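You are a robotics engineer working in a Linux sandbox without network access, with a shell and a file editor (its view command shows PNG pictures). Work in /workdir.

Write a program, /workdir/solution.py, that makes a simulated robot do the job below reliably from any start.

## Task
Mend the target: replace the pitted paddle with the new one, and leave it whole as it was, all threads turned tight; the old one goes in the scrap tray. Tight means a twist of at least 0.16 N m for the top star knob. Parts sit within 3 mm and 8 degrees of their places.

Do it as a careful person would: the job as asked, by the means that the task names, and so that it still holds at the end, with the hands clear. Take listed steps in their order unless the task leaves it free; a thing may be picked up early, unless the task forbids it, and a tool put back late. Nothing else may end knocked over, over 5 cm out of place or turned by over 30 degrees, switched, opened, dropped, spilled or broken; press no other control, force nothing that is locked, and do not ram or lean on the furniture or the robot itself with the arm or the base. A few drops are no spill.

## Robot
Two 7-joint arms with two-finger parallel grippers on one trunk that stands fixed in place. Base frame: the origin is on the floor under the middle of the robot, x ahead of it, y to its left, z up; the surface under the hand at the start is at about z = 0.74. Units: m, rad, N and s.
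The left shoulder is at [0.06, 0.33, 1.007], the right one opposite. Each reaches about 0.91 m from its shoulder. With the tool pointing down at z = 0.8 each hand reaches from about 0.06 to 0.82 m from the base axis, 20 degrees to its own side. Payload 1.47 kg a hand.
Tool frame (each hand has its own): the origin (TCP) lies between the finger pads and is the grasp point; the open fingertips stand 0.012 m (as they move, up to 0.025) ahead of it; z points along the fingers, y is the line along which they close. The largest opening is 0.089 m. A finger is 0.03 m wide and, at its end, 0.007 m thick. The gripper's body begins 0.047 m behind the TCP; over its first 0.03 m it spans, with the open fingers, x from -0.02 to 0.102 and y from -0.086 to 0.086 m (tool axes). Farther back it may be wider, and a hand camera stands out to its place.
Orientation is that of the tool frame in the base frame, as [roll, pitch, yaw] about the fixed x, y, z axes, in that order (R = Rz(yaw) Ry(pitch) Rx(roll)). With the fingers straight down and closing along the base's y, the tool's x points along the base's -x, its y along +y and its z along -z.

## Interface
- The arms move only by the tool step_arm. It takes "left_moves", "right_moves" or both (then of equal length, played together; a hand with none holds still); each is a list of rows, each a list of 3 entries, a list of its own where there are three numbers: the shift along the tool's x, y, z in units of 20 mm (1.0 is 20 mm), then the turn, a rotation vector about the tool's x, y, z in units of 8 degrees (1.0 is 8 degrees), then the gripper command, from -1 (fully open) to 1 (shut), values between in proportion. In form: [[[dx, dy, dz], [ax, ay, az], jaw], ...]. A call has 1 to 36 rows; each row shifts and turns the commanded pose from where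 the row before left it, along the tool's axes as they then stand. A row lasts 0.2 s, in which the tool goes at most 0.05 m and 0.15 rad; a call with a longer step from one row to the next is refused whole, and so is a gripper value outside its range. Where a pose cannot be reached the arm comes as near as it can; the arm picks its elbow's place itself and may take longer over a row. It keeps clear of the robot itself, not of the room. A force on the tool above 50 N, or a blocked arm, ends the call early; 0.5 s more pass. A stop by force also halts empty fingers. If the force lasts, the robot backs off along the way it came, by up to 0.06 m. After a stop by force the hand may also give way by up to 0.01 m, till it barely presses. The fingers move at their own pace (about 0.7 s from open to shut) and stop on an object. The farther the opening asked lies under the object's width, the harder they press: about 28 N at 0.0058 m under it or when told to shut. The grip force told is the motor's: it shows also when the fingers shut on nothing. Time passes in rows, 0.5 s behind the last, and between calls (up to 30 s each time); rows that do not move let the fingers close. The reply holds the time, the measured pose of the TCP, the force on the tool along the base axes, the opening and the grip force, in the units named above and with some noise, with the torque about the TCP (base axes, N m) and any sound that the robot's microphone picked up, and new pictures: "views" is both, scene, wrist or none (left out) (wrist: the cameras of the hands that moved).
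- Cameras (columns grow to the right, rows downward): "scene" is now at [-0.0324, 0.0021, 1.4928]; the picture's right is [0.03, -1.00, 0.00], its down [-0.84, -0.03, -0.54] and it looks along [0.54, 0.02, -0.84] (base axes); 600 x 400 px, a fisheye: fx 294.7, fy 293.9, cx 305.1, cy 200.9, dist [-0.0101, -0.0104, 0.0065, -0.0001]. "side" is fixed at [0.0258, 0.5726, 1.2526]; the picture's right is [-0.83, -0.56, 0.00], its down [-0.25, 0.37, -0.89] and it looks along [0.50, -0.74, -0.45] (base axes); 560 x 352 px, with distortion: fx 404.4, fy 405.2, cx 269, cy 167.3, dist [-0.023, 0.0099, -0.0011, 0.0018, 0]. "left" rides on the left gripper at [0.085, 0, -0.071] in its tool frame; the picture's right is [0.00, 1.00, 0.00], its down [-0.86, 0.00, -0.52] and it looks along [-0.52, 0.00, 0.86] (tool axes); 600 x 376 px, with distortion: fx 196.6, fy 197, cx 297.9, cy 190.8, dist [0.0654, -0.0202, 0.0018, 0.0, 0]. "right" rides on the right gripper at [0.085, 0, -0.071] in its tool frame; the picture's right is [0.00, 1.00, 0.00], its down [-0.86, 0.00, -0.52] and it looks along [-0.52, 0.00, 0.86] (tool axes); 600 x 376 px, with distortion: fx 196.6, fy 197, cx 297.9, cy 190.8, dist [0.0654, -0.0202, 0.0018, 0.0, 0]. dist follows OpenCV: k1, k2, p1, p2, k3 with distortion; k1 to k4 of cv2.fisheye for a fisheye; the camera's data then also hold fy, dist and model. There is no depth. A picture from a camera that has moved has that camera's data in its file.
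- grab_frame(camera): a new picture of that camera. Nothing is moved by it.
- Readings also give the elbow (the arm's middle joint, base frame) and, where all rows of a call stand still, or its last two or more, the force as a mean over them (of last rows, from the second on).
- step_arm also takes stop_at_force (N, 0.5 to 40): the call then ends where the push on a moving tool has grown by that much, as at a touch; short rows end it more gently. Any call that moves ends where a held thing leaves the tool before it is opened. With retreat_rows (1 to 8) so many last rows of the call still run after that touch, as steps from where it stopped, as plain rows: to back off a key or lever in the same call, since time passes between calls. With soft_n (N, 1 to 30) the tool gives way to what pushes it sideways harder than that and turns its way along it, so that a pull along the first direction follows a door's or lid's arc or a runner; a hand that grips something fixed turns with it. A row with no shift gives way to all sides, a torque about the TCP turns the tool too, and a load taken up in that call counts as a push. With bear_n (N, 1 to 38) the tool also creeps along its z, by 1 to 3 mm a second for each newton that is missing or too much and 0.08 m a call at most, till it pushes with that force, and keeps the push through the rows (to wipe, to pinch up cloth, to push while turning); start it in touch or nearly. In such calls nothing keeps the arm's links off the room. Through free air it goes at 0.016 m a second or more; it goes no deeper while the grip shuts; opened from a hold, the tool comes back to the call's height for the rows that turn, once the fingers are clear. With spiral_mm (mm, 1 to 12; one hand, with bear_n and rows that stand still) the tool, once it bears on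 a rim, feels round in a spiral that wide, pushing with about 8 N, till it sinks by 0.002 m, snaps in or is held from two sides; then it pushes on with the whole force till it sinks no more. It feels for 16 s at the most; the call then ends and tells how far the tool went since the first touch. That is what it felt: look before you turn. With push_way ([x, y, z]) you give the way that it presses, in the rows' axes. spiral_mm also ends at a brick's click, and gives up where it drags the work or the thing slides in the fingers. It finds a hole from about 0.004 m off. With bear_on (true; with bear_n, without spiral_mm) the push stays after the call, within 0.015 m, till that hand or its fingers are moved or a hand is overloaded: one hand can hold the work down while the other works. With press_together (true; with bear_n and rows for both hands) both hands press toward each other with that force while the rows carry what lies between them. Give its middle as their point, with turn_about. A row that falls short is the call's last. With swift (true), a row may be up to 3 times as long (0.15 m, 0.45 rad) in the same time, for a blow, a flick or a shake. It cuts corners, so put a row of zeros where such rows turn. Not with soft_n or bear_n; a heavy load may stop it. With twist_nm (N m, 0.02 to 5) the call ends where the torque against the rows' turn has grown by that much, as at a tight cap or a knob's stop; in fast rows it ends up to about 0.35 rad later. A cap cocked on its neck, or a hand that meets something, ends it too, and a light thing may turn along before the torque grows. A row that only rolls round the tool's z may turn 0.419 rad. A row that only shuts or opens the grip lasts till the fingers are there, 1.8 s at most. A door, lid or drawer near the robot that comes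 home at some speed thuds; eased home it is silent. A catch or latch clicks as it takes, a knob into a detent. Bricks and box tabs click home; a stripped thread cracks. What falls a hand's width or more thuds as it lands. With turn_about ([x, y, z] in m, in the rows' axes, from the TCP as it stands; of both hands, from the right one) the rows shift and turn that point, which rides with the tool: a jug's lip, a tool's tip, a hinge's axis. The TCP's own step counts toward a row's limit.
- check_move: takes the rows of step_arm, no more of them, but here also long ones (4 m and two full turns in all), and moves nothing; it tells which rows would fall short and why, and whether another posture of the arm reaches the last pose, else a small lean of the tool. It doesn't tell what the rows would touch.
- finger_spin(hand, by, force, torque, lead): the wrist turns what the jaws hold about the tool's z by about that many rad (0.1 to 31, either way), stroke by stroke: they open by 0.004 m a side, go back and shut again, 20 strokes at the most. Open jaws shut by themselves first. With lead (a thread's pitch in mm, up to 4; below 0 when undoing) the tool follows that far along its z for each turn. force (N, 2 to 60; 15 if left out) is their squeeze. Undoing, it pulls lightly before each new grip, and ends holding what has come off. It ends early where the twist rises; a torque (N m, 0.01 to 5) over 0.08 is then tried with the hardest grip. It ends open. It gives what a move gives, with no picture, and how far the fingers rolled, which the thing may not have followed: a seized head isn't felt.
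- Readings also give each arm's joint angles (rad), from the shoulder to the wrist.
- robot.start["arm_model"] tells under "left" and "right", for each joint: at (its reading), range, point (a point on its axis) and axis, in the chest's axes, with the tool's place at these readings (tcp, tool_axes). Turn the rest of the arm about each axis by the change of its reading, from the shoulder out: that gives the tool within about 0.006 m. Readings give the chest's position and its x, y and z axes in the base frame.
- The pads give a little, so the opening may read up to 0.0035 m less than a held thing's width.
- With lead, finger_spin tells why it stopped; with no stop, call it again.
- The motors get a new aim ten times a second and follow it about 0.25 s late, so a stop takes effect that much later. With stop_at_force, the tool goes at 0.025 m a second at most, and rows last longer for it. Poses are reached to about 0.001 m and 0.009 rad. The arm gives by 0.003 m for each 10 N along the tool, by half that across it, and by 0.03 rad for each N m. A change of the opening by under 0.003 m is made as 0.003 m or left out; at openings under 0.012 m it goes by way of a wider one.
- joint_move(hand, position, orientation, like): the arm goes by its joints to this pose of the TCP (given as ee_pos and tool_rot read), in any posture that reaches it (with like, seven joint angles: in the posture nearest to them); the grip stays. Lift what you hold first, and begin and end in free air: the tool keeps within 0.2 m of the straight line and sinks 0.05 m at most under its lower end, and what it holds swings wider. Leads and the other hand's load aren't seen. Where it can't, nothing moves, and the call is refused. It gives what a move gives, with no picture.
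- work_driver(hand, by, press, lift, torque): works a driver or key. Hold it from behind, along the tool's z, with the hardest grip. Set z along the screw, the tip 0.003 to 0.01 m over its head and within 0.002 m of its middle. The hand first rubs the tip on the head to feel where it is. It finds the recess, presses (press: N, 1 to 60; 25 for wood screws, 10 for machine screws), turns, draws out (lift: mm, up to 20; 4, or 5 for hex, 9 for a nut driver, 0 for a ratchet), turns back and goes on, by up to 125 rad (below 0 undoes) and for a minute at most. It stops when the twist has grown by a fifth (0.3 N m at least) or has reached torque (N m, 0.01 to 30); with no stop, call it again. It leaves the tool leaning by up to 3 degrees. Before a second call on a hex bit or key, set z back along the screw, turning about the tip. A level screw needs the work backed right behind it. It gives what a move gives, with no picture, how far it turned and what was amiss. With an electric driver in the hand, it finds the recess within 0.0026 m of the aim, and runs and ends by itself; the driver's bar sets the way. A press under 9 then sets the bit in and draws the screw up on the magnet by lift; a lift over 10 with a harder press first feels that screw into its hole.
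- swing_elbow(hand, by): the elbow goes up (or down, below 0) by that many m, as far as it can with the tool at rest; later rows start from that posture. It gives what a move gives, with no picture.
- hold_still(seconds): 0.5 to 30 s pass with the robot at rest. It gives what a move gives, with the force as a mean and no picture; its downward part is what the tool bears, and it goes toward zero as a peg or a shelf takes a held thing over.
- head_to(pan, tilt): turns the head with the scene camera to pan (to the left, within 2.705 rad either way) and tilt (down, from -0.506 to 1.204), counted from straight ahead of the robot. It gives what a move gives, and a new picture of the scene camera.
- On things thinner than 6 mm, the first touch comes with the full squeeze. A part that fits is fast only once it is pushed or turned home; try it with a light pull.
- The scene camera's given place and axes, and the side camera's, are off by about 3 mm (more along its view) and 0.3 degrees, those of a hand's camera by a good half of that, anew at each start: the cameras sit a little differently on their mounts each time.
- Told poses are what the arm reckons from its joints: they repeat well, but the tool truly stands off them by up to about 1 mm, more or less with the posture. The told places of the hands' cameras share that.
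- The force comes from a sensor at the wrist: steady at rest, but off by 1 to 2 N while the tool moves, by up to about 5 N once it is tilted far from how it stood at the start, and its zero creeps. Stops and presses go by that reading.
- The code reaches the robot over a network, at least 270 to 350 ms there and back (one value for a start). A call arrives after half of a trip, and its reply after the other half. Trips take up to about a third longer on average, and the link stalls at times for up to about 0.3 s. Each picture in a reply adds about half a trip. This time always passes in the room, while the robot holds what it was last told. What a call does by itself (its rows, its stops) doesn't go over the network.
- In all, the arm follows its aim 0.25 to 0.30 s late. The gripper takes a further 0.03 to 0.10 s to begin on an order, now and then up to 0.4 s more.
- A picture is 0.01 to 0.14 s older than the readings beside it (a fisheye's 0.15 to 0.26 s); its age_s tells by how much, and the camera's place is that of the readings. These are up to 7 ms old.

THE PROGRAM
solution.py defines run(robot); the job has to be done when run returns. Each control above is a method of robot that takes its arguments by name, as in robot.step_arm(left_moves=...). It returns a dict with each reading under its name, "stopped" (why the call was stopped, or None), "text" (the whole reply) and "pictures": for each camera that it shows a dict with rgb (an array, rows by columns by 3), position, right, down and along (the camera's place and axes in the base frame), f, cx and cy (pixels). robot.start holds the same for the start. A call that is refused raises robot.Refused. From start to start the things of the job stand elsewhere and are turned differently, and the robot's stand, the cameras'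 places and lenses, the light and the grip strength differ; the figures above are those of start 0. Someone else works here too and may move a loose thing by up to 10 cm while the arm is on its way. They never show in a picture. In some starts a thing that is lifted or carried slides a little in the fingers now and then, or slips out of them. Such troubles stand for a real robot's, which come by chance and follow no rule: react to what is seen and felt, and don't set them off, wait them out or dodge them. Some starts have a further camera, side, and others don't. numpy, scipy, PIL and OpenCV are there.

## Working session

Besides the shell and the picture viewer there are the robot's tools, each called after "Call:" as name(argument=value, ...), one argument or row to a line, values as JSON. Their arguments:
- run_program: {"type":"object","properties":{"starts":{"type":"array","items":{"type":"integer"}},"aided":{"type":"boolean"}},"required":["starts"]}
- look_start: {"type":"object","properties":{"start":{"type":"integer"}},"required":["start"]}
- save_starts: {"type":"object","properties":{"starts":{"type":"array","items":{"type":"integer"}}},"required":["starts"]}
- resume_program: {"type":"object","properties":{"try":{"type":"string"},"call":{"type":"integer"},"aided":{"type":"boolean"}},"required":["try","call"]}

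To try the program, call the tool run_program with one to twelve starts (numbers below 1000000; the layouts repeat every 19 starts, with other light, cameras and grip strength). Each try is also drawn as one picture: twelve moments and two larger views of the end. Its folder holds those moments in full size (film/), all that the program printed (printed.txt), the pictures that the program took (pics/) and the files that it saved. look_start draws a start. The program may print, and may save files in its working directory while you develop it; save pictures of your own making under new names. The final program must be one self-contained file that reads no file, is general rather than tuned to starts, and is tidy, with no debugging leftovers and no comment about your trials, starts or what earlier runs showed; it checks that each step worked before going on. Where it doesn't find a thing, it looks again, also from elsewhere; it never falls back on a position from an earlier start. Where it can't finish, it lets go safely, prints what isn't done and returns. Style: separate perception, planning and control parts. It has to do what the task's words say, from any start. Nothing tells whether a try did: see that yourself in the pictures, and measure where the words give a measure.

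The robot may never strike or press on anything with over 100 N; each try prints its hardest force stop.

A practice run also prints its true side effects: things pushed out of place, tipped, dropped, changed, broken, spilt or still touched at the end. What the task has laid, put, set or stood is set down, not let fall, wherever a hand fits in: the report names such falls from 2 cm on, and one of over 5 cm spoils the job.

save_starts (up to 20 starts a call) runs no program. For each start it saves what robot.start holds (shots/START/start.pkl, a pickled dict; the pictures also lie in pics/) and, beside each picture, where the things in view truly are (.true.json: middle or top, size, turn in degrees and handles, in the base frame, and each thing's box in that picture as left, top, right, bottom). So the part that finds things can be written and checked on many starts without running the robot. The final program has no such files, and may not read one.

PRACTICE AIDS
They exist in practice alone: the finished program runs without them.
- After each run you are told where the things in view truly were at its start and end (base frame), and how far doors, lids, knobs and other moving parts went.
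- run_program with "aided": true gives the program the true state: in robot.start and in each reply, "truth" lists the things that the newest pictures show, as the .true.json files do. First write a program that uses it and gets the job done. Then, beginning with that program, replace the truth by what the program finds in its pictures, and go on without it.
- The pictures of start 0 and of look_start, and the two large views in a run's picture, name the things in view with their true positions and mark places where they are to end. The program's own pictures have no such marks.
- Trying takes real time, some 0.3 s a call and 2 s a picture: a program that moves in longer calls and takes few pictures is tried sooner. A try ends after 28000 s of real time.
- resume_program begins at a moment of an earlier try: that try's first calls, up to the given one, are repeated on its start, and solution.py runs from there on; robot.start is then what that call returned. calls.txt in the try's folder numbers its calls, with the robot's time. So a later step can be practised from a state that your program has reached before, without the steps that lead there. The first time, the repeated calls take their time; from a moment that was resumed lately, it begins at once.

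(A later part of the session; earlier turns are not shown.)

Call:
run_program(
  starts=[57,58,63,71,73,60,66,67,68,69,75,61],
  aided=true,
)

```text
start 57: the program ran to its end; ended at 619 s after 253 calls; force stops 0; side effects: none; picture: runs/027_start57/film.png
truly, at the start (base frame, m): target stand middle [0.546, -0.087, 0.826], turned -110.0 degrees; white paddle middle [0.532, -0.125, 0.789], turned -110.0 degrees; brass sleeve middle [0.546, -0.087, 0.813], turned -110.0 degrees; new paddle middle [0.398, -0.357, 0.746], turned 168.0 degrees; brass sleeve middle [0.546, -0.086, 0.861], turned -110.0 degrees; yellow paddle middle [0.532, -0.125, 0.884], turned -110.0 degrees; top star knob middle [0.546, -0.087, 0.914], turned -110.0 degrees; pitted paddle middle [0.56, -0.049, 0.837], turned 70.0 degrees; scrap tray top [0.485, 0.14, 0.744], turned -90.0 degrees; scrap tray middle [0.485, 0.14, 0.755], turned -90.0 degrees; wooden peg block middle [0.442, -0.272, 0.765], turned -97.0 degrees
truly, at the end (base frame, m): target stand middle [0.546, -0.087, 0.826], turned -110.0 degrees; white paddle middle [0.532, -0.124, 0.789], turned -110.0 degrees; brass sleeve middle [0.546, -0.086, 0.813], turned -110.0 degrees; new paddle middle [0.559, -0.049, 0.836], turned 71.0 degrees; brass sleeve middle [0.546, -0.086, 0.861], turned -27.0 degrees; yellow paddle middle [0.532, -0.125, 0.884], turned -110.0 degrees; top star knob middle [0.546, -0.087, 0.914], turned -78.0 degrees; pitted paddle middle [0.485, 0.143, 0.763], turned 48.0 degrees; scrap tray top [0.485, 0.14, 0.744], turned -90.0 degrees; patch pack middle [0.395, -0.43, 0.749], turned -86.0 degrees; wooden peg block middle [0.442, -0.272, 0.765], turned -97.0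 degrees; mop box middle [0.495, -0.43, 0.748], turned -86.0 degrees; mailer left inner wall middle [0.43, -0.558, 0.741], turned to 0.0 degrees (shut 90.0, open 0.0); mailer left wall top middle [0.43, -0.59, 0.741], turned to 0.0 degrees (shut 90.0, open 0.0); mailer left front ear middle [0.346, -0.63, 0.741], turned to -0.0 degrees (shut 90.0, open 0.0)
truly, parts that move: mailer left inner wall turns from 90 (shut) to 0 (open) degrees: 0 at the start, 0 to 0 on the way, 0 at the end; mailer left wall top turns from 90 (shut) to 0 (open) degrees: 0 at the start, 0 to 0 on the way, 0 at the end; mailer left front ear turns from 90 (shut) to 0 (open) degrees: -0 at the start, -0 to -0 on the way, -0 at the end; mailer left back ear turns from 90 (shut) to 0 (open) degrees: 0 at the start, 0 to 0 on the way, 0 at the end; mailer left lid wing turns from 90 (shut) to 0 (open) degrees: 0 at the start, 0 to 0 on the way, 0 at the end; mailer left outer wall turns from 90 (shut) to 0 (open) degrees: -0 at the start, -0 to -0 on the way, -0 at the end

start 58: the program ran to its end; ended at 553 s after 199 calls; force stops 0; side effects: none; picture: runs/027_start58/film.png
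truly, at the start (base frame, m): target stand middle [0.392, -0.056, 0.826], turned -19.0 degrees; white paddle middle [0.43, -0.069, 0.789], turned -19.0 degrees; brass sleeve middle [0.392, -0.056, 0.813], turned -19.0 degrees; new paddle middle [0.284, -0.213, 0.756], turned -28.0 degrees; brass sleeve middle [0.392, -0.056, 0.861], turned -19.0 degrees; yellow paddle middle [0.43, -0.069, 0.884], turned -19.0 degrees; top star knob middle [0.392, -0.056, 0.914], turned -19.0 degrees; pitted paddle middle [0.354, -0.043, 0.837], turned 161.0 degrees; scrap tray top [0.385, 0.19, 0.744], turned -90.0 degrees; scrap tray middle [0.385, 0.19, 0.755], turned -90.0 degrees; wooden peg block middle [0.383, -0.225, 0.765], turned -94.0 degrees; mop box middle [0.395, -0.38, 0.748], turned -86.0 degrees; patch pack middle [0.295, -0.38, 0.749], turned -86.0 degrees
truly, at the end (base frame, m): target stand middle [0.392, -0.056, 0.826], turned -19.0 degrees; white paddle middle [0.43, -0.069, 0.788], turned -19.0 degrees; brass sleeve middle [0.393, -0.056, 0.813], turned -19.0 degrees; new paddle middle [0.241, -0.249, 0.753], turned -32.0 degrees; brass sleeve middle [0.431, 0.047, 0.751], turned 0.0 degrees; yellow paddle middle [0.546, -0.144, 0.759], turned -61.0 degrees; top star knob middle [0.492, 0.037, 0.754], turned 58.0 degrees; pitted paddle middle [0.386, 0.19, 0.763], turned 58.0 degrees; scrap tray top [0.385, 0.19, 0.744], turned -90.0 degrees; patch pack middle [0.295, -0.38, 0.749], turned -86.0 degrees; mop box middle [0.395, -0.38, 0.748], turned -86.0 degrees; wooden peg block middle [0.383, -0.225, 0.765], turned -94.0 degrees; mailer left inner wall middle [0.33, -0.508, 0.741], turned to 0.0 degrees (shut 90.0, open 0.0); mailer left wall top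 middle [0.33, -0.54, 0.741], turned to 0.0 degrees (shut 90.0, open 0.0); mailer left outer wall middle [0.33, -0.572, 0.741], turned to -0.0 degrees (shut 90.0, open 0.0); mailer left front ear middle [0.246, -0.58, 0.741], turned to -0.0 degrees (shut 90.0, open 0.0)
truly, parts that move: mailer left inner wall turns from 90 (shut) to 0 (open) degrees: 0 at the start, 0 to 0 on the way, 0 at the end; mailer left wall top turns from 90 (shut) to 0 (open) degrees: 0 at the start, 0 to 0 on the way, 0 at the end; mailer left outer wall turns from 90 (shut) to 0 (open) degrees: -0 at the start, -0 to -0 on the way, -0 at the end; mailer left front ear turns from 90 (shut) to 0 (open) degrees: -0 at the start, -0 to -0 on the way, -0 at the end; mailer left lid wing turns from 90 (shut) to 0 (open) degrees: 0 at the start, 0 to 0 on the way, 0 at the end; mailer left back ear turns from 90 (shut) to 0 (open) degrees: 0 at the start, 0 to 0 on the way, 0 at the end
293 Trying to put on the new paddle: the fingers did not get hold of the new paddle
330 Trying to put on the new paddle: the right arm did not get where it was sent

start 63: the program ran to its end; ended at 688 s after 276 calls; force stops 0; side effects: none; picture: runs/027_start63/film.png
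truly, at the start (base frame, m): target stand middle [0.474, -0.197, 0.826], turned -100.0 degrees; white paddle middle [0.467, -0.237, 0.789], turned -100.0 degrees; brass sleeve middle [0.474, -0.197, 0.813], turned -100.0 degrees; new paddle middle [0.437, -0.456, 0.746], turned -12.0 degrees; brass sleeve middle [0.474, -0.197, 0.861], turned -100.0 degrees; yellow paddle middle [0.467, -0.237, 0.884], turned -100.0 degrees; top star knob middle [0.474, -0.197, 0.914], turned -100.0 degrees; pitted paddle middle [0.482, -0.157, 0.837], turned 80.0 degrees; scrap tray top [0.435, 0.04, 0.744], turned -90.0 degrees; scrap tray middle [0.435, 0.04, 0.755], turned -90.0 degrees; wooden peg block middle [0.504, -0.391, 0.765], turned -101.0 degrees; patch pack middle [0.345, -0.53, 0.749], turned -86.0 degrees
truly, at the end (base frame, m): target stand middle [0.474, -0.197, 0.826], turned -100.0 degrees; white paddle middle [0.467, -0.236, 0.789], turned -100.0 degrees; brass sleeve middle [0.475, -0.197, 0.813], turned -100.0 degrees; new paddle middle [0.482, -0.157, 0.836], turned 80.0 degrees; brass sleeve middle [0.474, -0.197, 0.861], turned 26.0 degrees; yellow paddle middle [0.467, -0.237, 0.884], turned -100.0 degrees; top star knob middle [0.474, -0.197, 0.914], turned -51.0 degrees; pitted paddle middle [0.435, 0.043, 0.763], turned 45.0 degrees; scrap tray top [0.435, 0.04, 0.744], turned -90.0 degrees; patch pack middle [0.345, -0.53, 0.749], turned -86.0 degrees; wooden peg block middle [0.504, -0.391, 0.765], turned -101.0 degrees; mop box middle [0.445, -0.532, 0.748], turned -87.0 degrees
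truly, parts that move: mailer left inner wall turns from 90 (shut) to 0 (open) degrees: 0 at the start, 0 to 0 on the way, 0 at the end; mailer left wall top turns from 90 (shut) to 0 (open) degrees: 0 at the start, 0 to 0 on the way, 0 at the end; mailer left outer wall turns from 90 (shut) to 0 (open) degrees: -0 at the start, -0 to -0 on the way, -0 at the end; mailer left back ear turns from 90 (shut) to 0 (open) degrees: 0 at the start, 0 to 0 on the way, 0 at the end; mailer left lid wing turns from 90 (shut) to 0 (open) degrees: 0 at the start, 0 to 0 on the way, 0 at the end
479 Trying to screw the knob on tight: the knob is not where it was

start 71: the program ran to its end; ended at 736 s after 284 calls; force stops 0; side effects: none; picture: runs/027_start71/film.png
truly, at the start (base frame, m): target stand middle [0.475, -0.221, 0.826], turned -96.0 degrees; white paddle middle [0.471, -0.261, 0.789], turned -96.0 degrees; brass sleeve middle [0.475, -0.221, 0.813], turned -96.0 degrees; new paddle middle [0.315, -0.508, 0.746], turned -159.0 degrees; brass sleeve middle [0.475, -0.22, 0.861], turned -96.0 degrees; yellow paddle middle [0.471, -0.261, 0.884], turned -96.0 degrees; top star knob middle [0.475, -0.221, 0.914], turned -96.0 degrees; pitted paddle middle [0.479, -0.181, 0.837], turned 84.0 degrees; scrap tray top [0.385, -0.01, 0.744], turned -90.0 degrees; wooden peg block middle [0.398, -0.424, 0.765], turned -92.0 degrees; scrap tray middle [0.385, -0.01, 0.755], turned -90.0 degrees; mop box middle [0.395, -0.58, 0.748], turned -86.0 degrees
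truly, at the end (base frame, m): target stand middle [0.474, -0.221, 0.826], turned -96.0 degrees; white paddle middle [0.47, -0.261, 0.789], turned -96.0 degrees; brass sleeve middle [0.474, -0.221, 0.813], turned -96.0 degrees; new paddle middle [0.479, -0.18, 0.837], turned 84.0 degrees; brass sleeve middle [0.475, -0.22, 0.861], turned -68.0 degrees; yellow paddle middle [0.47, -0.261, 0.884], turned -96.0 degrees; top star knob middle [0.474, -0.221, 0.914], turned 36.0 degrees; pitted paddle middle [0.385, -0.012, 0.763], turned 44.0 degrees; scrap tray top [0.385, -0.01, 0.744], turned -90.0 degrees; wooden peg block middle [0.398, -0.424, 0.765], turned -92.0 degrees; patch pack middle [0.295, -0.585, 0.749], turned -85.0 degrees; mop box middle [0.395, -0.581, 0.748], turned -85.0 degrees
truly, parts that move: mailer left inner wall turns from 90 (shut) to 0 (open) degrees: 0 at the start, 0 to 0 on the way, 0 at the end; mailer left wall top turns from 90 (shut) to 0 (open) degrees: 0 at the start, 0 to 0 on the way, 0 at the end; mailer left outer wall turns from 90 (shut) to 0 (open) degrees: -0 at the start, -0 to -0 on the way, -0 at the end; mailer left back ear turns from 90 (shut) to 0 (open) degrees: 0 at the start, 0 to 0 on the way, 0 at the end; mailer left front ear turns from 90 (shut) to 0 (open) degrees: -0 at the start, -0 to -0 on the way, -0 at the end
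304 Trying to put on the new paddle: the part slipped out of the fingers
524 Trying to screw the knob on tight: the fingers did not get hold of the knob

start 73: the program ran to its end; ended at 589 s after 246 calls; force stops 0; side effects: none; picture: runs/027_start73/film.png
truly, at the start (base frame, m): target stand middle [0.559, -0.15, 0.826], turned -98.0 degrees; white paddle middle [0.554, -0.19, 0.789], turned -98.0 degrees; brass sleeve middle [0.559, -0.15, 0.813], turned -98.0 degrees; new paddle middle [0.405, -0.349, 0.755], turned 104.0 degrees; brass sleeve middle [0.559, -0.15, 0.861], turned -98.0 degrees; yellow paddle middle [0.554, -0.19, 0.884], turned -98.0 degrees; top star knob middle [0.559, -0.15, 0.914], turned -98.0 degrees; pitted paddle middle [0.565, -0.11, 0.836], turned 82.0 degrees; scrap tray top [0.435, 0.09, 0.744], turned -90.0 degrees; scrap tray middle [0.435, 0.09, 0.755], turned -90.0 degrees; wooden peg block middle [0.399, -0.32, 0.765], turned -84.0 degrees
truly, at the end (base frame, m): target stand middle [0.559, -0.15, 0.826], turned -98.0 degrees; white paddle middle [0.554, -0.19, 0.789], turned -98.0 degrees; brass sleeve middle [0.559, -0.15, 0.813], turned -97.0 degrees; new paddle middle [0.565, -0.11, 0.836], turned 82.0 degrees; brass sleeve middle [0.559, -0.15, 0.861], turned 0.0 degrees; yellow paddle middle [0.554, -0.19, 0.884], turned -97.0 degrees; top star knob middle [0.559, -0.15, 0.914], turned -169.0 degrees; pitted paddle middle [0.437, 0.09, 0.763], turned 48.0 degrees; scrap tray top [0.435, 0.09, 0.744], turned -90.0 degrees; wooden peg block middle [0.399, -0.32, 0.765], turned -84.0 degrees; patch pack middle [0.345, -0.48, 0.749], turned -86.0 degrees; mop box middle [0.445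, -0.48, 0.748], turned -86.0 degrees; mailer left inner wall middle [0.38, -0.608, 0.741], turned to 0.0 degrees (shut 90.0, open 0.0)
truly, parts that move: mailer left inner wall turns from 90 (shut) to 0 (open) degrees: 0 at the start, 0 to 0 on the way, 0 at the end; mailer left wall top turns from 90 (shut) to 0 (open) degrees: 0 at the start, 0 to 0 on the way, 0 at the end; mailer left lid wing turns from 90 (shut) to 0 (open) degrees: 0 at the start, 0 to 0 on the way, 0 at the end; mailer left outer wall turns from 90 (shut) to 0 (open) degrees: -0 at the start, -0 to -0 on the way, -0 at the end; mailer left back ear turns from 90 (shut) to 0 (open) degrees: 0 at the start, 0 to 0 on the way, 0 at the end

start 60: the program ran to its end; ended at 614 s after 249 calls; force stops 0; side effects: none; picture: runs/027_start60/film.png
truly, at the start (base frame, m): target stand middle [0.478, -0.062, 0.826], turned -51.0 degrees; white paddle middle [0.503, -0.094, 0.789], turned -51.0 degrees; brass sleeve middle [0.478, -0.062, 0.813], turned -51.0 degrees; new paddle middle [0.257, -0.282, 0.773], turned -141.0 degrees; brass sleeve middle [0.477, -0.062, 0.861], turned -51.0 degrees; yellow paddle middle [0.503, -0.094, 0.884], turned -51.0 degrees; top star knob middle [0.478, -0.062, 0.914], turned -51.0 degrees; pitted paddle middle [0.453, -0.031, 0.836], turned 129.0 degrees; scrap tray top [0.385, 0.14, 0.744], turned -90.0 degrees; scrap tray middle [0.385, 0.14, 0.755], turned -90.0 degrees; wooden peg block middle [0.34, -0.273, 0.765], turned -101.0 degrees
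truly, at the end (base frame, m): target stand middle [0.478, -0.062, 0.826], turned -52.0 degrees; white paddle middle [0.503, -0.094, 0.789], turned -52.0 degrees; brass sleeve middle [0.478, -0.062, 0.813], turned -51.0 degrees; new paddle middle [0.452, -0.031, 0.836], turned 129.0 degrees; brass sleeve middle [0.478, -0.062, 0.861], turned 38.0 degrees; yellow paddle middle [0.503, -0.093, 0.884], turned -51.0 degrees; top star knob middle [0.478, -0.062, 0.914], turned -83.0 degrees; pitted paddle middle [0.383, 0.141, 0.763], turned 56.0 degrees; scrap tray top [0.385, 0.14, 0.744], turned -90.0 degrees; patch pack middle [0.295, -0.43, 0.749], turned -86.0 degrees; wooden peg block middle [0.34, -0.273, 0.765], turned -101.0 degrees; mop box middle [0.395, -0.43, 0.748], turned -86.0 degrees; mailer left inner wall middle [0.33, -0.558, 0.741], turned to 0.0 degrees (shut 90.0, open 0.0); mailer left wall top middle [0.33, -0.59, 0.741], turned to 0.0 degrees (shut 90.0, open 0.0); mailer left outer wall middle [0.33, -0.622, 0.741], turned to -0.0 degrees (shut 90.0, open 0.0)
truly, parts that move: mailer left inner wall turns from 90 (shut) to 0 (open) degrees: 0 at the start, 0 to 0 on the way, 0 at the end; mailer left wall top turns from 90 (shut) to 0 (open) degrees: 0 at the start, 0 to 0 on the way, 0 at the end; mailer left outer wall turns from 90 (shut) to 0 (open) degrees: -0 at the start, -0 to -0 on the way, -0 at the end; mailer left lid wing turns from 90 (shut) to 0 (open) degrees: 0 at the start, 0 to 0 on the way, 0 at the end; mailer left back ear turns from 90 (shut) to 0 (open) degrees: 0 at the start, 0 to 0 on the way, 0 at the end; mailer left front ear turns from 90 (shut) to 0 (open) degrees: -0 at the start, -0 to -0 on the way, -0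 at the end
334 Trying to put back the sleeve: the fingers did not get hold of the upper sleeve

start 66: the program ran to its end; ended at 595 s after 239 calls; force stops 0; side effects: none; picture: runs/027_start66/film.png
truly, at the start (base frame, m): target stand middle [0.488, -0.082, 0.826], turned -72.0 degrees; white paddle middle [0.501, -0.12, 0.789], turned -72.0 degrees; brass sleeve middle [0.488, -0.082, 0.813], turned -72.0 degrees; new paddle middle [0.443, -0.276, 0.773], turned 179.0 degrees; brass sleeve middle [0.488, -0.081, 0.861], turned -72.0 degrees; yellow paddle middle [0.501, -0.12, 0.884], turned -72.0 degrees; top star knob middle [0.488, -0.082, 0.914], turned -72.0 degrees; pitted paddle middle [0.476, -0.043, 0.836], turned 108.0 degrees; scrap tray top [0.435, 0.14, 0.744], turned -90.0 degrees; scrap tray middle [0.435, 0.14, 0.755], turned -90.0 degrees; wooden peg block middle [0.42, -0.284, 0.765], turned -106.0 degrees
truly, at the end (base frame, m): target stand middle [0.488, -0.082, 0.826], turned -72.0 degrees; white paddle middle [0.501, -0.12, 0.789], turned -72.0 degrees; brass sleeve middle [0.488, -0.081, 0.813], turned -72.0 degrees; new paddle middle [0.475, -0.043, 0.836], turned 109.0 degrees; brass sleeve middle [0.488, -0.081, 0.861], turned 22.0 degrees; yellow paddle middle [0.502, -0.119, 0.884], turned -70.0 degrees; top star knob middle [0.488, -0.082, 0.914], turned -82.0 degrees; pitted paddle middle [0.434, 0.14, 0.763], turned 52.0 degrees; scrap tray top [0.435, 0.14, 0.744], turned -90.0 degrees; patch pack middle [0.345, -0.43, 0.749], turned -86.0 degrees; wooden peg block middle [0.421, -0.285, 0.765], turned -106.0 degrees; mop box middle [0.445, -0.43, 0.748], turned -86.0 degrees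; mailer left inner wall middle [0.38, -0.558, 0.741], turned to 0.0 degrees (shut 90.0, open 0.0); mailer left wall top middle [0.38, -0.59, 0.741], turned to 0.0 degrees (shut 90.0, open 0.0); mailer left outer wall middle [0.38, -0.622, 0.741], turned to -0.0 degrees (shut 90.0, open 0.0); mailer left front ear middle [0.296, -0.63, 0.741], turned to -0.0 degrees (shut 90.0, open 0.0)
truly, parts that move: mailer left inner wall turns from 90 (shut) to 0 (open) degrees: 0 at the start, 0 to 0 on the way, 0 at the end; mailer left wall top turns from 90 (shut) to 0 (open) degrees: 0 at the start, 0 to 0 on the way, 0 at the end; mailer left outer wall turns from 90 (shut) to 0 (open) degrees: -0 at the start, -0 to -0 on the way, -0 at the end; mailer left front ear turns from 90 (shut) to 0 (open) degrees: -0 at the start, -0 to -0 on the way, -0 at the end; mailer left lid wing turns from 90 (shut) to 0 (open) degrees: 0 at the start, 0 to 0 on the way, 0 at the end; mailer left back ear turns from 90 (shut) to 0 (open) degrees: 0 at the start, 0 to 0 on the way, 0 at the end

start 67: the program ran to its end; ended at 553 s after 233 calls; force stops 0; side effects: none; picture: runs/027_start67/film.png
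truly, at the start (base frame, m): target stand middle [0.628, -0.038, 0.826], turned -87.0 degrees; white paddle middle [0.63, -0.078, 0.789], turned -87.0 degrees; brass sleeve middle [0.628, -0.038, 0.813], turned -87.0 degrees; new paddle middle [0.487, -0.199, 0.765], turned 147.0 degrees; brass sleeve middle [0.628, -0.037, 0.861], turned -87.0 degrees; yellow paddle middle [0.63, -0.078, 0.884], turned -87.0 degrees; top star knob middle [0.628, -0.038, 0.914], turned -87.0 degrees; pitted paddle middle [0.626, 0.003, 0.837], turned 93.0 degrees; scrap tray top [0.535, 0.19, 0.744], turned -90.0 degrees; wooden peg block middle [0.558, -0.235, 0.765], turned -75.0 degrees; patch pack middle [0.445, -0.38, 0.749], turned -86.0 degrees; mop box middle [0.545, -0.38, 0.748], turned -86.0 degrees; scrap tray middle [0.535, 0.19, 0.755], turned -90.0 degrees
truly, at the end (base frame, m): target stand middle [0.629, -0.038, 0.826], turned -86.0 degrees; white paddle middle [0.632, -0.078, 0.789], turned -86.0 degrees; brass sleeve middle [0.629, -0.038, 0.813], turned -86.0 degrees; new paddle middle [0.627, 0.002, 0.836], turned 93.0 degrees; brass sleeve middle [0.629, -0.038, 0.861], turned 11.0 degrees; yellow paddle middle [0.632, -0.079, 0.884], turned -86.0 degrees; top star knob middle [0.629, -0.038, 0.914], turned -178.0 degrees; pitted paddle middle [0.536, 0.191, 0.763], turned 47.0 degrees; scrap tray top [0.535, 0.19, 0.744], turned -90.0 degrees; patch pack middle [0.445, -0.38, 0.749], turned -86.0 degrees; mop box middle [0.545, -0.38, 0.748], turned -86.0 degrees; mailer left inner wall middle [0.48, -0.508, 0.741], turned to 0.0 degrees (shut 90.0, open 0.0); mailer left front ear middle [0.396, -0.58, 0.741], turned to -0.0 degrees (shut 90.0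, open 0.0); mailer left wall top middle [0.48, -0.54, 0.741], turned to 0.0 degrees (shut 90.0, open 0.0); wooden peg block middle [0.558, -0.235, 0.765], turned -75.0 degrees; mailer left outer wall middle [0.48, -0.572, 0.741], turned to -0.0 degrees (shut 90.0, open 0.0)
truly, parts that move: mailer left inner wall turns from 90 (shut) to 0 (open) degrees: 0 at the start, 0 to 0 on the way, 0 at the end; mailer left front ear turns from 90 (shut) to 0 (open) degrees: -0 at the start, -0 to -0 on the way, -0 at the end; mailer left wall top turns from 90 (shut) to 0 (open) degrees: 0 at the start, 0 to 0 on the way, 0 at the end; mailer left outer wall turns from 90 (shut) to 0 (open) degrees: -0 at the start, -0 to -0 on the way, -0 at the end; mailer left back ear turns from 90 (shut) to 0 (open) degrees: 0 at the start, 0 to 0 on the way, 0 at the end

start 68: the program ran to its end; ended at 762 s after 299 calls; force stops 0; side effects: none; picture: runs/027_start68/film.png
truly, at the start (base frame, m): target stand middle [0.622, -0.082, 0.826], turned -98.0 degrees; white paddle middle [0.616, -0.122, 0.789], turned -98.0 degrees; brass sleeve middle [0.622, -0.082, 0.813], turned -97.0 degrees; new paddle middle [0.479, -0.294, 0.765], turned -166.0 degrees; brass sleeve middle [0.622, -0.081, 0.861], turned -97.0 degrees; yellow paddle middle [0.616, -0.122, 0.884], turned -98.0 degrees; top star knob middle [0.622, -0.082, 0.914], turned -98.0 degrees; pitted paddle middle [0.627, -0.042, 0.836], turned 83.0 degrees; scrap tray top [0.535, 0.14, 0.744], turned -90.0 degrees; patch pack middle [0.445, -0.43, 0.749], turned -86.0 degrees; scrap tray middle [0.535, 0.14, 0.755], turned -90.0 degrees; wooden peg block middle [0.615, -0.288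, 0.765], turned -103.0 degrees; mop box middle [0.545, -0.43, 0.748], turned -86.0 degrees
truly, at the end (base frame, m): target stand middle [0.622, -0.082, 0.826], turned -97.0 degrees; white paddle middle [0.617, -0.121, 0.789], turned -97.0 degrees; brass sleeve middle [0.622, -0.081, 0.813], turned -97.0 degrees; new paddle middle [0.626, -0.041, 0.837], turned 83.0 degrees; brass sleeve middle [0.622, -0.082, 0.861], turned 10.0 degrees; yellow paddle middle [0.617, -0.122, 0.884], turned -96.0 degrees; top star knob middle [0.471, 0.043, 0.754], turned -170.0 degrees; pitted paddle middle [0.535, 0.141, 0.763], turned 44.0 degrees; scrap tray top [0.535, 0.141, 0.744], turned -90.0 degrees; patch pack middle [0.445, -0.43, 0.749], turned -86.0 degrees; mop box middle [0.545, -0.43, 0.748], turned -86.0 degrees; mailer left inner wall middle [0.48, -0.558, 0.741], turned to 0.0 degrees (shut 90.0, open 0.0)
truly, parts that move: mailer left inner wall turns from 90 (shut) to 0 (open) degrees: 0 at the start, 0 to 0 on the way, 0 at the end; mailer left wall top turns from 90 (shut) to 0 (open) degrees: 0 at the start, 0 to 0 on the way, 0 at the end; mailer left back ear turns from 90 (shut) to 0 (open) degrees: 0 at the start, 0 to 0 on the way, 0 at the end; mailer left outer wall turns from 90 (shut) to 0 (open) degrees: -0 at the start, -0 to -0 on the way, -0 at the end
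390 Trying to put back the yellow paddle: the part slipped out of the fingers
492 Trying to screw the knob on tight: the knob is not where it was

start 69: the program ran to its end; ended at 633 s after 236 calls; force stops 0; side effects: none; picture: runs/027_start69/film.png
truly, at the start (base frame, m): target stand middle [0.532, -0.103, 0.826], turned -55.0 degrees; white paddle middle [0.555, -0.136, 0.789], turned -55.0 degrees; brass sleeve middle [0.532, -0.103, 0.813], turned -55.0 degrees; new paddle middle [0.453, -0.315, 0.773], turned -105.0 degrees; brass sleeve middle [0.532, -0.102, 0.861], turned -55.0 degrees; yellow paddle middle [0.555, -0.136, 0.884], turned -55.0 degrees; top star knob middle [0.532, -0.103, 0.914], turned -55.0 degrees; pitted paddle middle [0.509, -0.07, 0.836], turned 125.0 degrees; scrap tray top [0.535, 0.14, 0.744], turned -90.0 degrees; wooden peg block middle [0.51, -0.311, 0.765], turned -90.0 degrees; patch pack middle [0.445, -0.43, 0.749], turned -86.0 degrees; mop box middle [0.545, -0.43, 0.748], turned -86.0 degrees
truly, at the end (base frame, m): target stand middle [0.532, -0.103, 0.826], turned -55.0 degrees; white paddle middle [0.555, -0.136, 0.789], turned -54.0 degrees; brass sleeve middle [0.532, -0.103, 0.813], turned -54.0 degrees; new paddle middle [0.508, -0.07, 0.836], turned 126.0 degrees; brass sleeve middle [0.532, -0.103, 0.861], turned 101.0 degrees; yellow paddle middle [0.555, -0.136, 0.884], turned -54.0 degrees; top star knob middle [0.532, -0.103, 0.914], turned -102.0 degrees; pitted paddle middle [0.537, 0.139, 0.763], turned 44.0 degrees; scrap tray top [0.535, 0.14, 0.744], turned -90.0 degrees; patch pack middle [0.445, -0.43, 0.749], turned -86.0 degrees; wooden peg block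 middle [0.51, -0.311, 0.765], turned -90.0 degrees; mop box middle [0.545, -0.43, 0.748], turned -86.0 degrees; mailer left inner wall middle [0.48, -0.558, 0.741], turned to 0.0 degrees (shut 90.0, open 0.0)
truly, parts that move: mailer left inner wall turns from 90 (shut) to 0 (open) degrees: 0 at the start, 0 to 0 on the way, 0 at the end; mailer left wall top turns from 90 (shut) to 0 (open) degrees: 0 at the start, 0 to 0 on the way, 0 at the end; mailer left back ear turns from 90 (shut) to 0 (open) degrees: 0 at the start, 0 to 0 on the way, 0 at the end; mailer left outer wall turns from 90 (shut) to 0 (open) degrees: -0 at the start, -0 to -0 on the way, -0 at the end

start 75: the program ran to its end; ended at 621 s after 238 calls; force stops 0; side effects: none; picture: runs/027_start75/film.png
truly, at the start (base frame, m): target stand middle [0.392, -0.096, 0.826], turned -113.0 degrees; white paddle middle [0.377, -0.133, 0.789], turned -113.0 degrees; brass sleeve middle [0.392, -0.096, 0.813], turned -113.0 degrees; new paddle middle [0.51, -0.321, 0.773], turned -43.0 degrees; brass sleeve middle [0.393, -0.096, 0.861], turned -113.0 degrees; yellow paddle middle [0.377, -0.133, 0.884], turned -113.0 degrees; top star knob middle [0.392, -0.096, 0.914], turned -113.0 degrees; pitted paddle middle [0.408, -0.059, 0.836], turned 67.0 degrees; scrap tray top [0.435, 0.14, 0.744], turned -90.0 degrees; wooden peg block middle [0.488, -0.303, 0.765], turned -86.0 degrees; patch pack middle [0.345, -0.43, 0.749], turned -86.0 degrees; mop box middle [0.445, -0.43, 0.748], turned -86.0 degrees; scrap tray middle [0.435, 0.14, 0.755], turned -90.0 degrees
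truly, at the end (base frame, m): target stand middle [0.392, -0.096, 0.826], turned -113.0 degrees; white paddle middle [0.377, -0.133, 0.789], turned -113.0 degrees; brass sleeve middle [0.393, -0.096, 0.813], turned -112.0 degrees; new paddle middle [0.409, -0.059, 0.836], turned 66.0 degrees; brass sleeve middle [0.392, -0.096, 0.861], turned 42.0 degrees; yellow paddle middle [0.377, -0.133, 0.884], turned -112.0 degrees; top star knob middle [0.392, -0.096, 0.914], turned -82.0 degrees; pitted paddle middle [0.438, 0.14, 0.763], turned 51.0 degrees; scrap tray top [0.435, 0.14, 0.744], turned -90.0 degrees; patch pack middle [0.345, -0.43, 0.749], turned -86.0 degrees; mop box middle [0.445, -0.43, 0.748], turned -86.0 degrees; wooden peg block middle [0.488, -0.303, 0.765], turned -86.0 degrees; mailer left inner wall middle [0.38, -0.558, 0.741], turned to 0.0 degrees (shut 90.0, open 0.0); mailer left wall top middle [0.38, -0.59, 0.741], turned to 0.0 degrees (shut 90.0, open 0.0); mailer left outer wall middle [0.38, -0.622, 0.741], turned to -0.0 degrees (shut 90.0, open 0.0); mailer left front ear middle [0.296, -0.63, 0.741], turned to -0.0 degrees (shut 90.0, open 0.0)
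truly, parts that move: mailer left inner wall turns from 90 (shut) to 0 (open) degrees: 0 at the start, 0 to 0 on the way, 0 at the end; mailer left wall top turns from 90 (shut) to 0 (open) degrees: 0 at the start, 0 to 0 on the way, 0 at the end; mailer left outer wall turns from 90 (shut) to 0 (open) degrees: -0 at the start, -0 to -0 on the way, -0 at the end; mailer left front ear turns from 90 (shut) to 0 (open) degrees: -0 at the start, -0 to -0 on the way, -0 at the end; mailer left lid wing turns from 90 (shut) to 0 (open) degrees: 0 at the start, 0 to 0 on the way, 0 at the end; mailer left back ear turns from 90 (shut) to 0 (open) degrees: 0 at the start, 0 to 0 on the way, 0 at the end

start 61: the program ran to its end; ended at 578 s after 232 calls; force stops 0; side effects: none; picture: runs/027_start61/film.png
truly, at the start (base frame, m): target stand middle [0.395, -0.177, 0.826], turned -94.0 degrees; white paddle middle [0.392, -0.217, 0.789], turned -94.0 degrees; brass sleeve middle [0.395, -0.177, 0.813], turned -94.0 degrees; new paddle middle [0.576, -0.223, 0.759], turned -43.0 degrees; brass sleeve middle [0.395, -0.176, 0.861], turned -94.0 degrees; yellow paddle middle [0.392, -0.217, 0.884], turned -94.0 degrees; top star knob middle [0.395, -0.177, 0.914], turned -94.0 degrees; pitted paddle middle [0.398, -0.136, 0.837], turned 86.0 degrees; scrap tray top [0.435, 0.04, 0.744], turned -90.0 degrees; scrap tray middle [0.435, 0.04, 0.755], turned -90.0 degrees; wooden peg block middle [0.44, -0.37, 0.765], turned -90.0 degrees; patch pack middle [0.345, -0.53, 0.749], turned -86.0 degrees; mop box middle [0.445, -0.53, 0.748], turned -86.0 degrees
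truly, at the end (base frame, m): target stand middle [0.394, -0.177, 0.826], turned -94.0 degrees; white paddle middle [0.391, -0.216, 0.789], turned -94.0 degrees; brass sleeve middle [0.394, -0.176, 0.813], turned -94.0 degrees; new paddle middle [0.398, -0.136, 0.836], turned 86.0 degrees; brass sleeve middle [0.394, -0.176, 0.861], turned 12.0 degrees; yellow paddle middle [0.393, -0.217, 0.884], turned -93.0 degrees; top star knob middle [0.394, -0.177, 0.914], turned -74.0 degrees; pitted paddle middle [0.435, 0.041, 0.763], turned 44.0 degrees; scrap tray top [0.435, 0.04, 0.744], turned -90.0 degrees; wooden peg block middle [0.44, -0.37, 0.765], turned -90.0 degrees; patch pack middle [0.345, -0.53, 0.749], turned -86.0 degrees; mop box middle [0.445, -0.53, 0.748], turned -86.0 degrees
truly, parts that move: mailer left inner wall turns from 90 (shut) to 0 (open) degrees: 0 at the start, 0 to 0 on the way, 0 at the end
```

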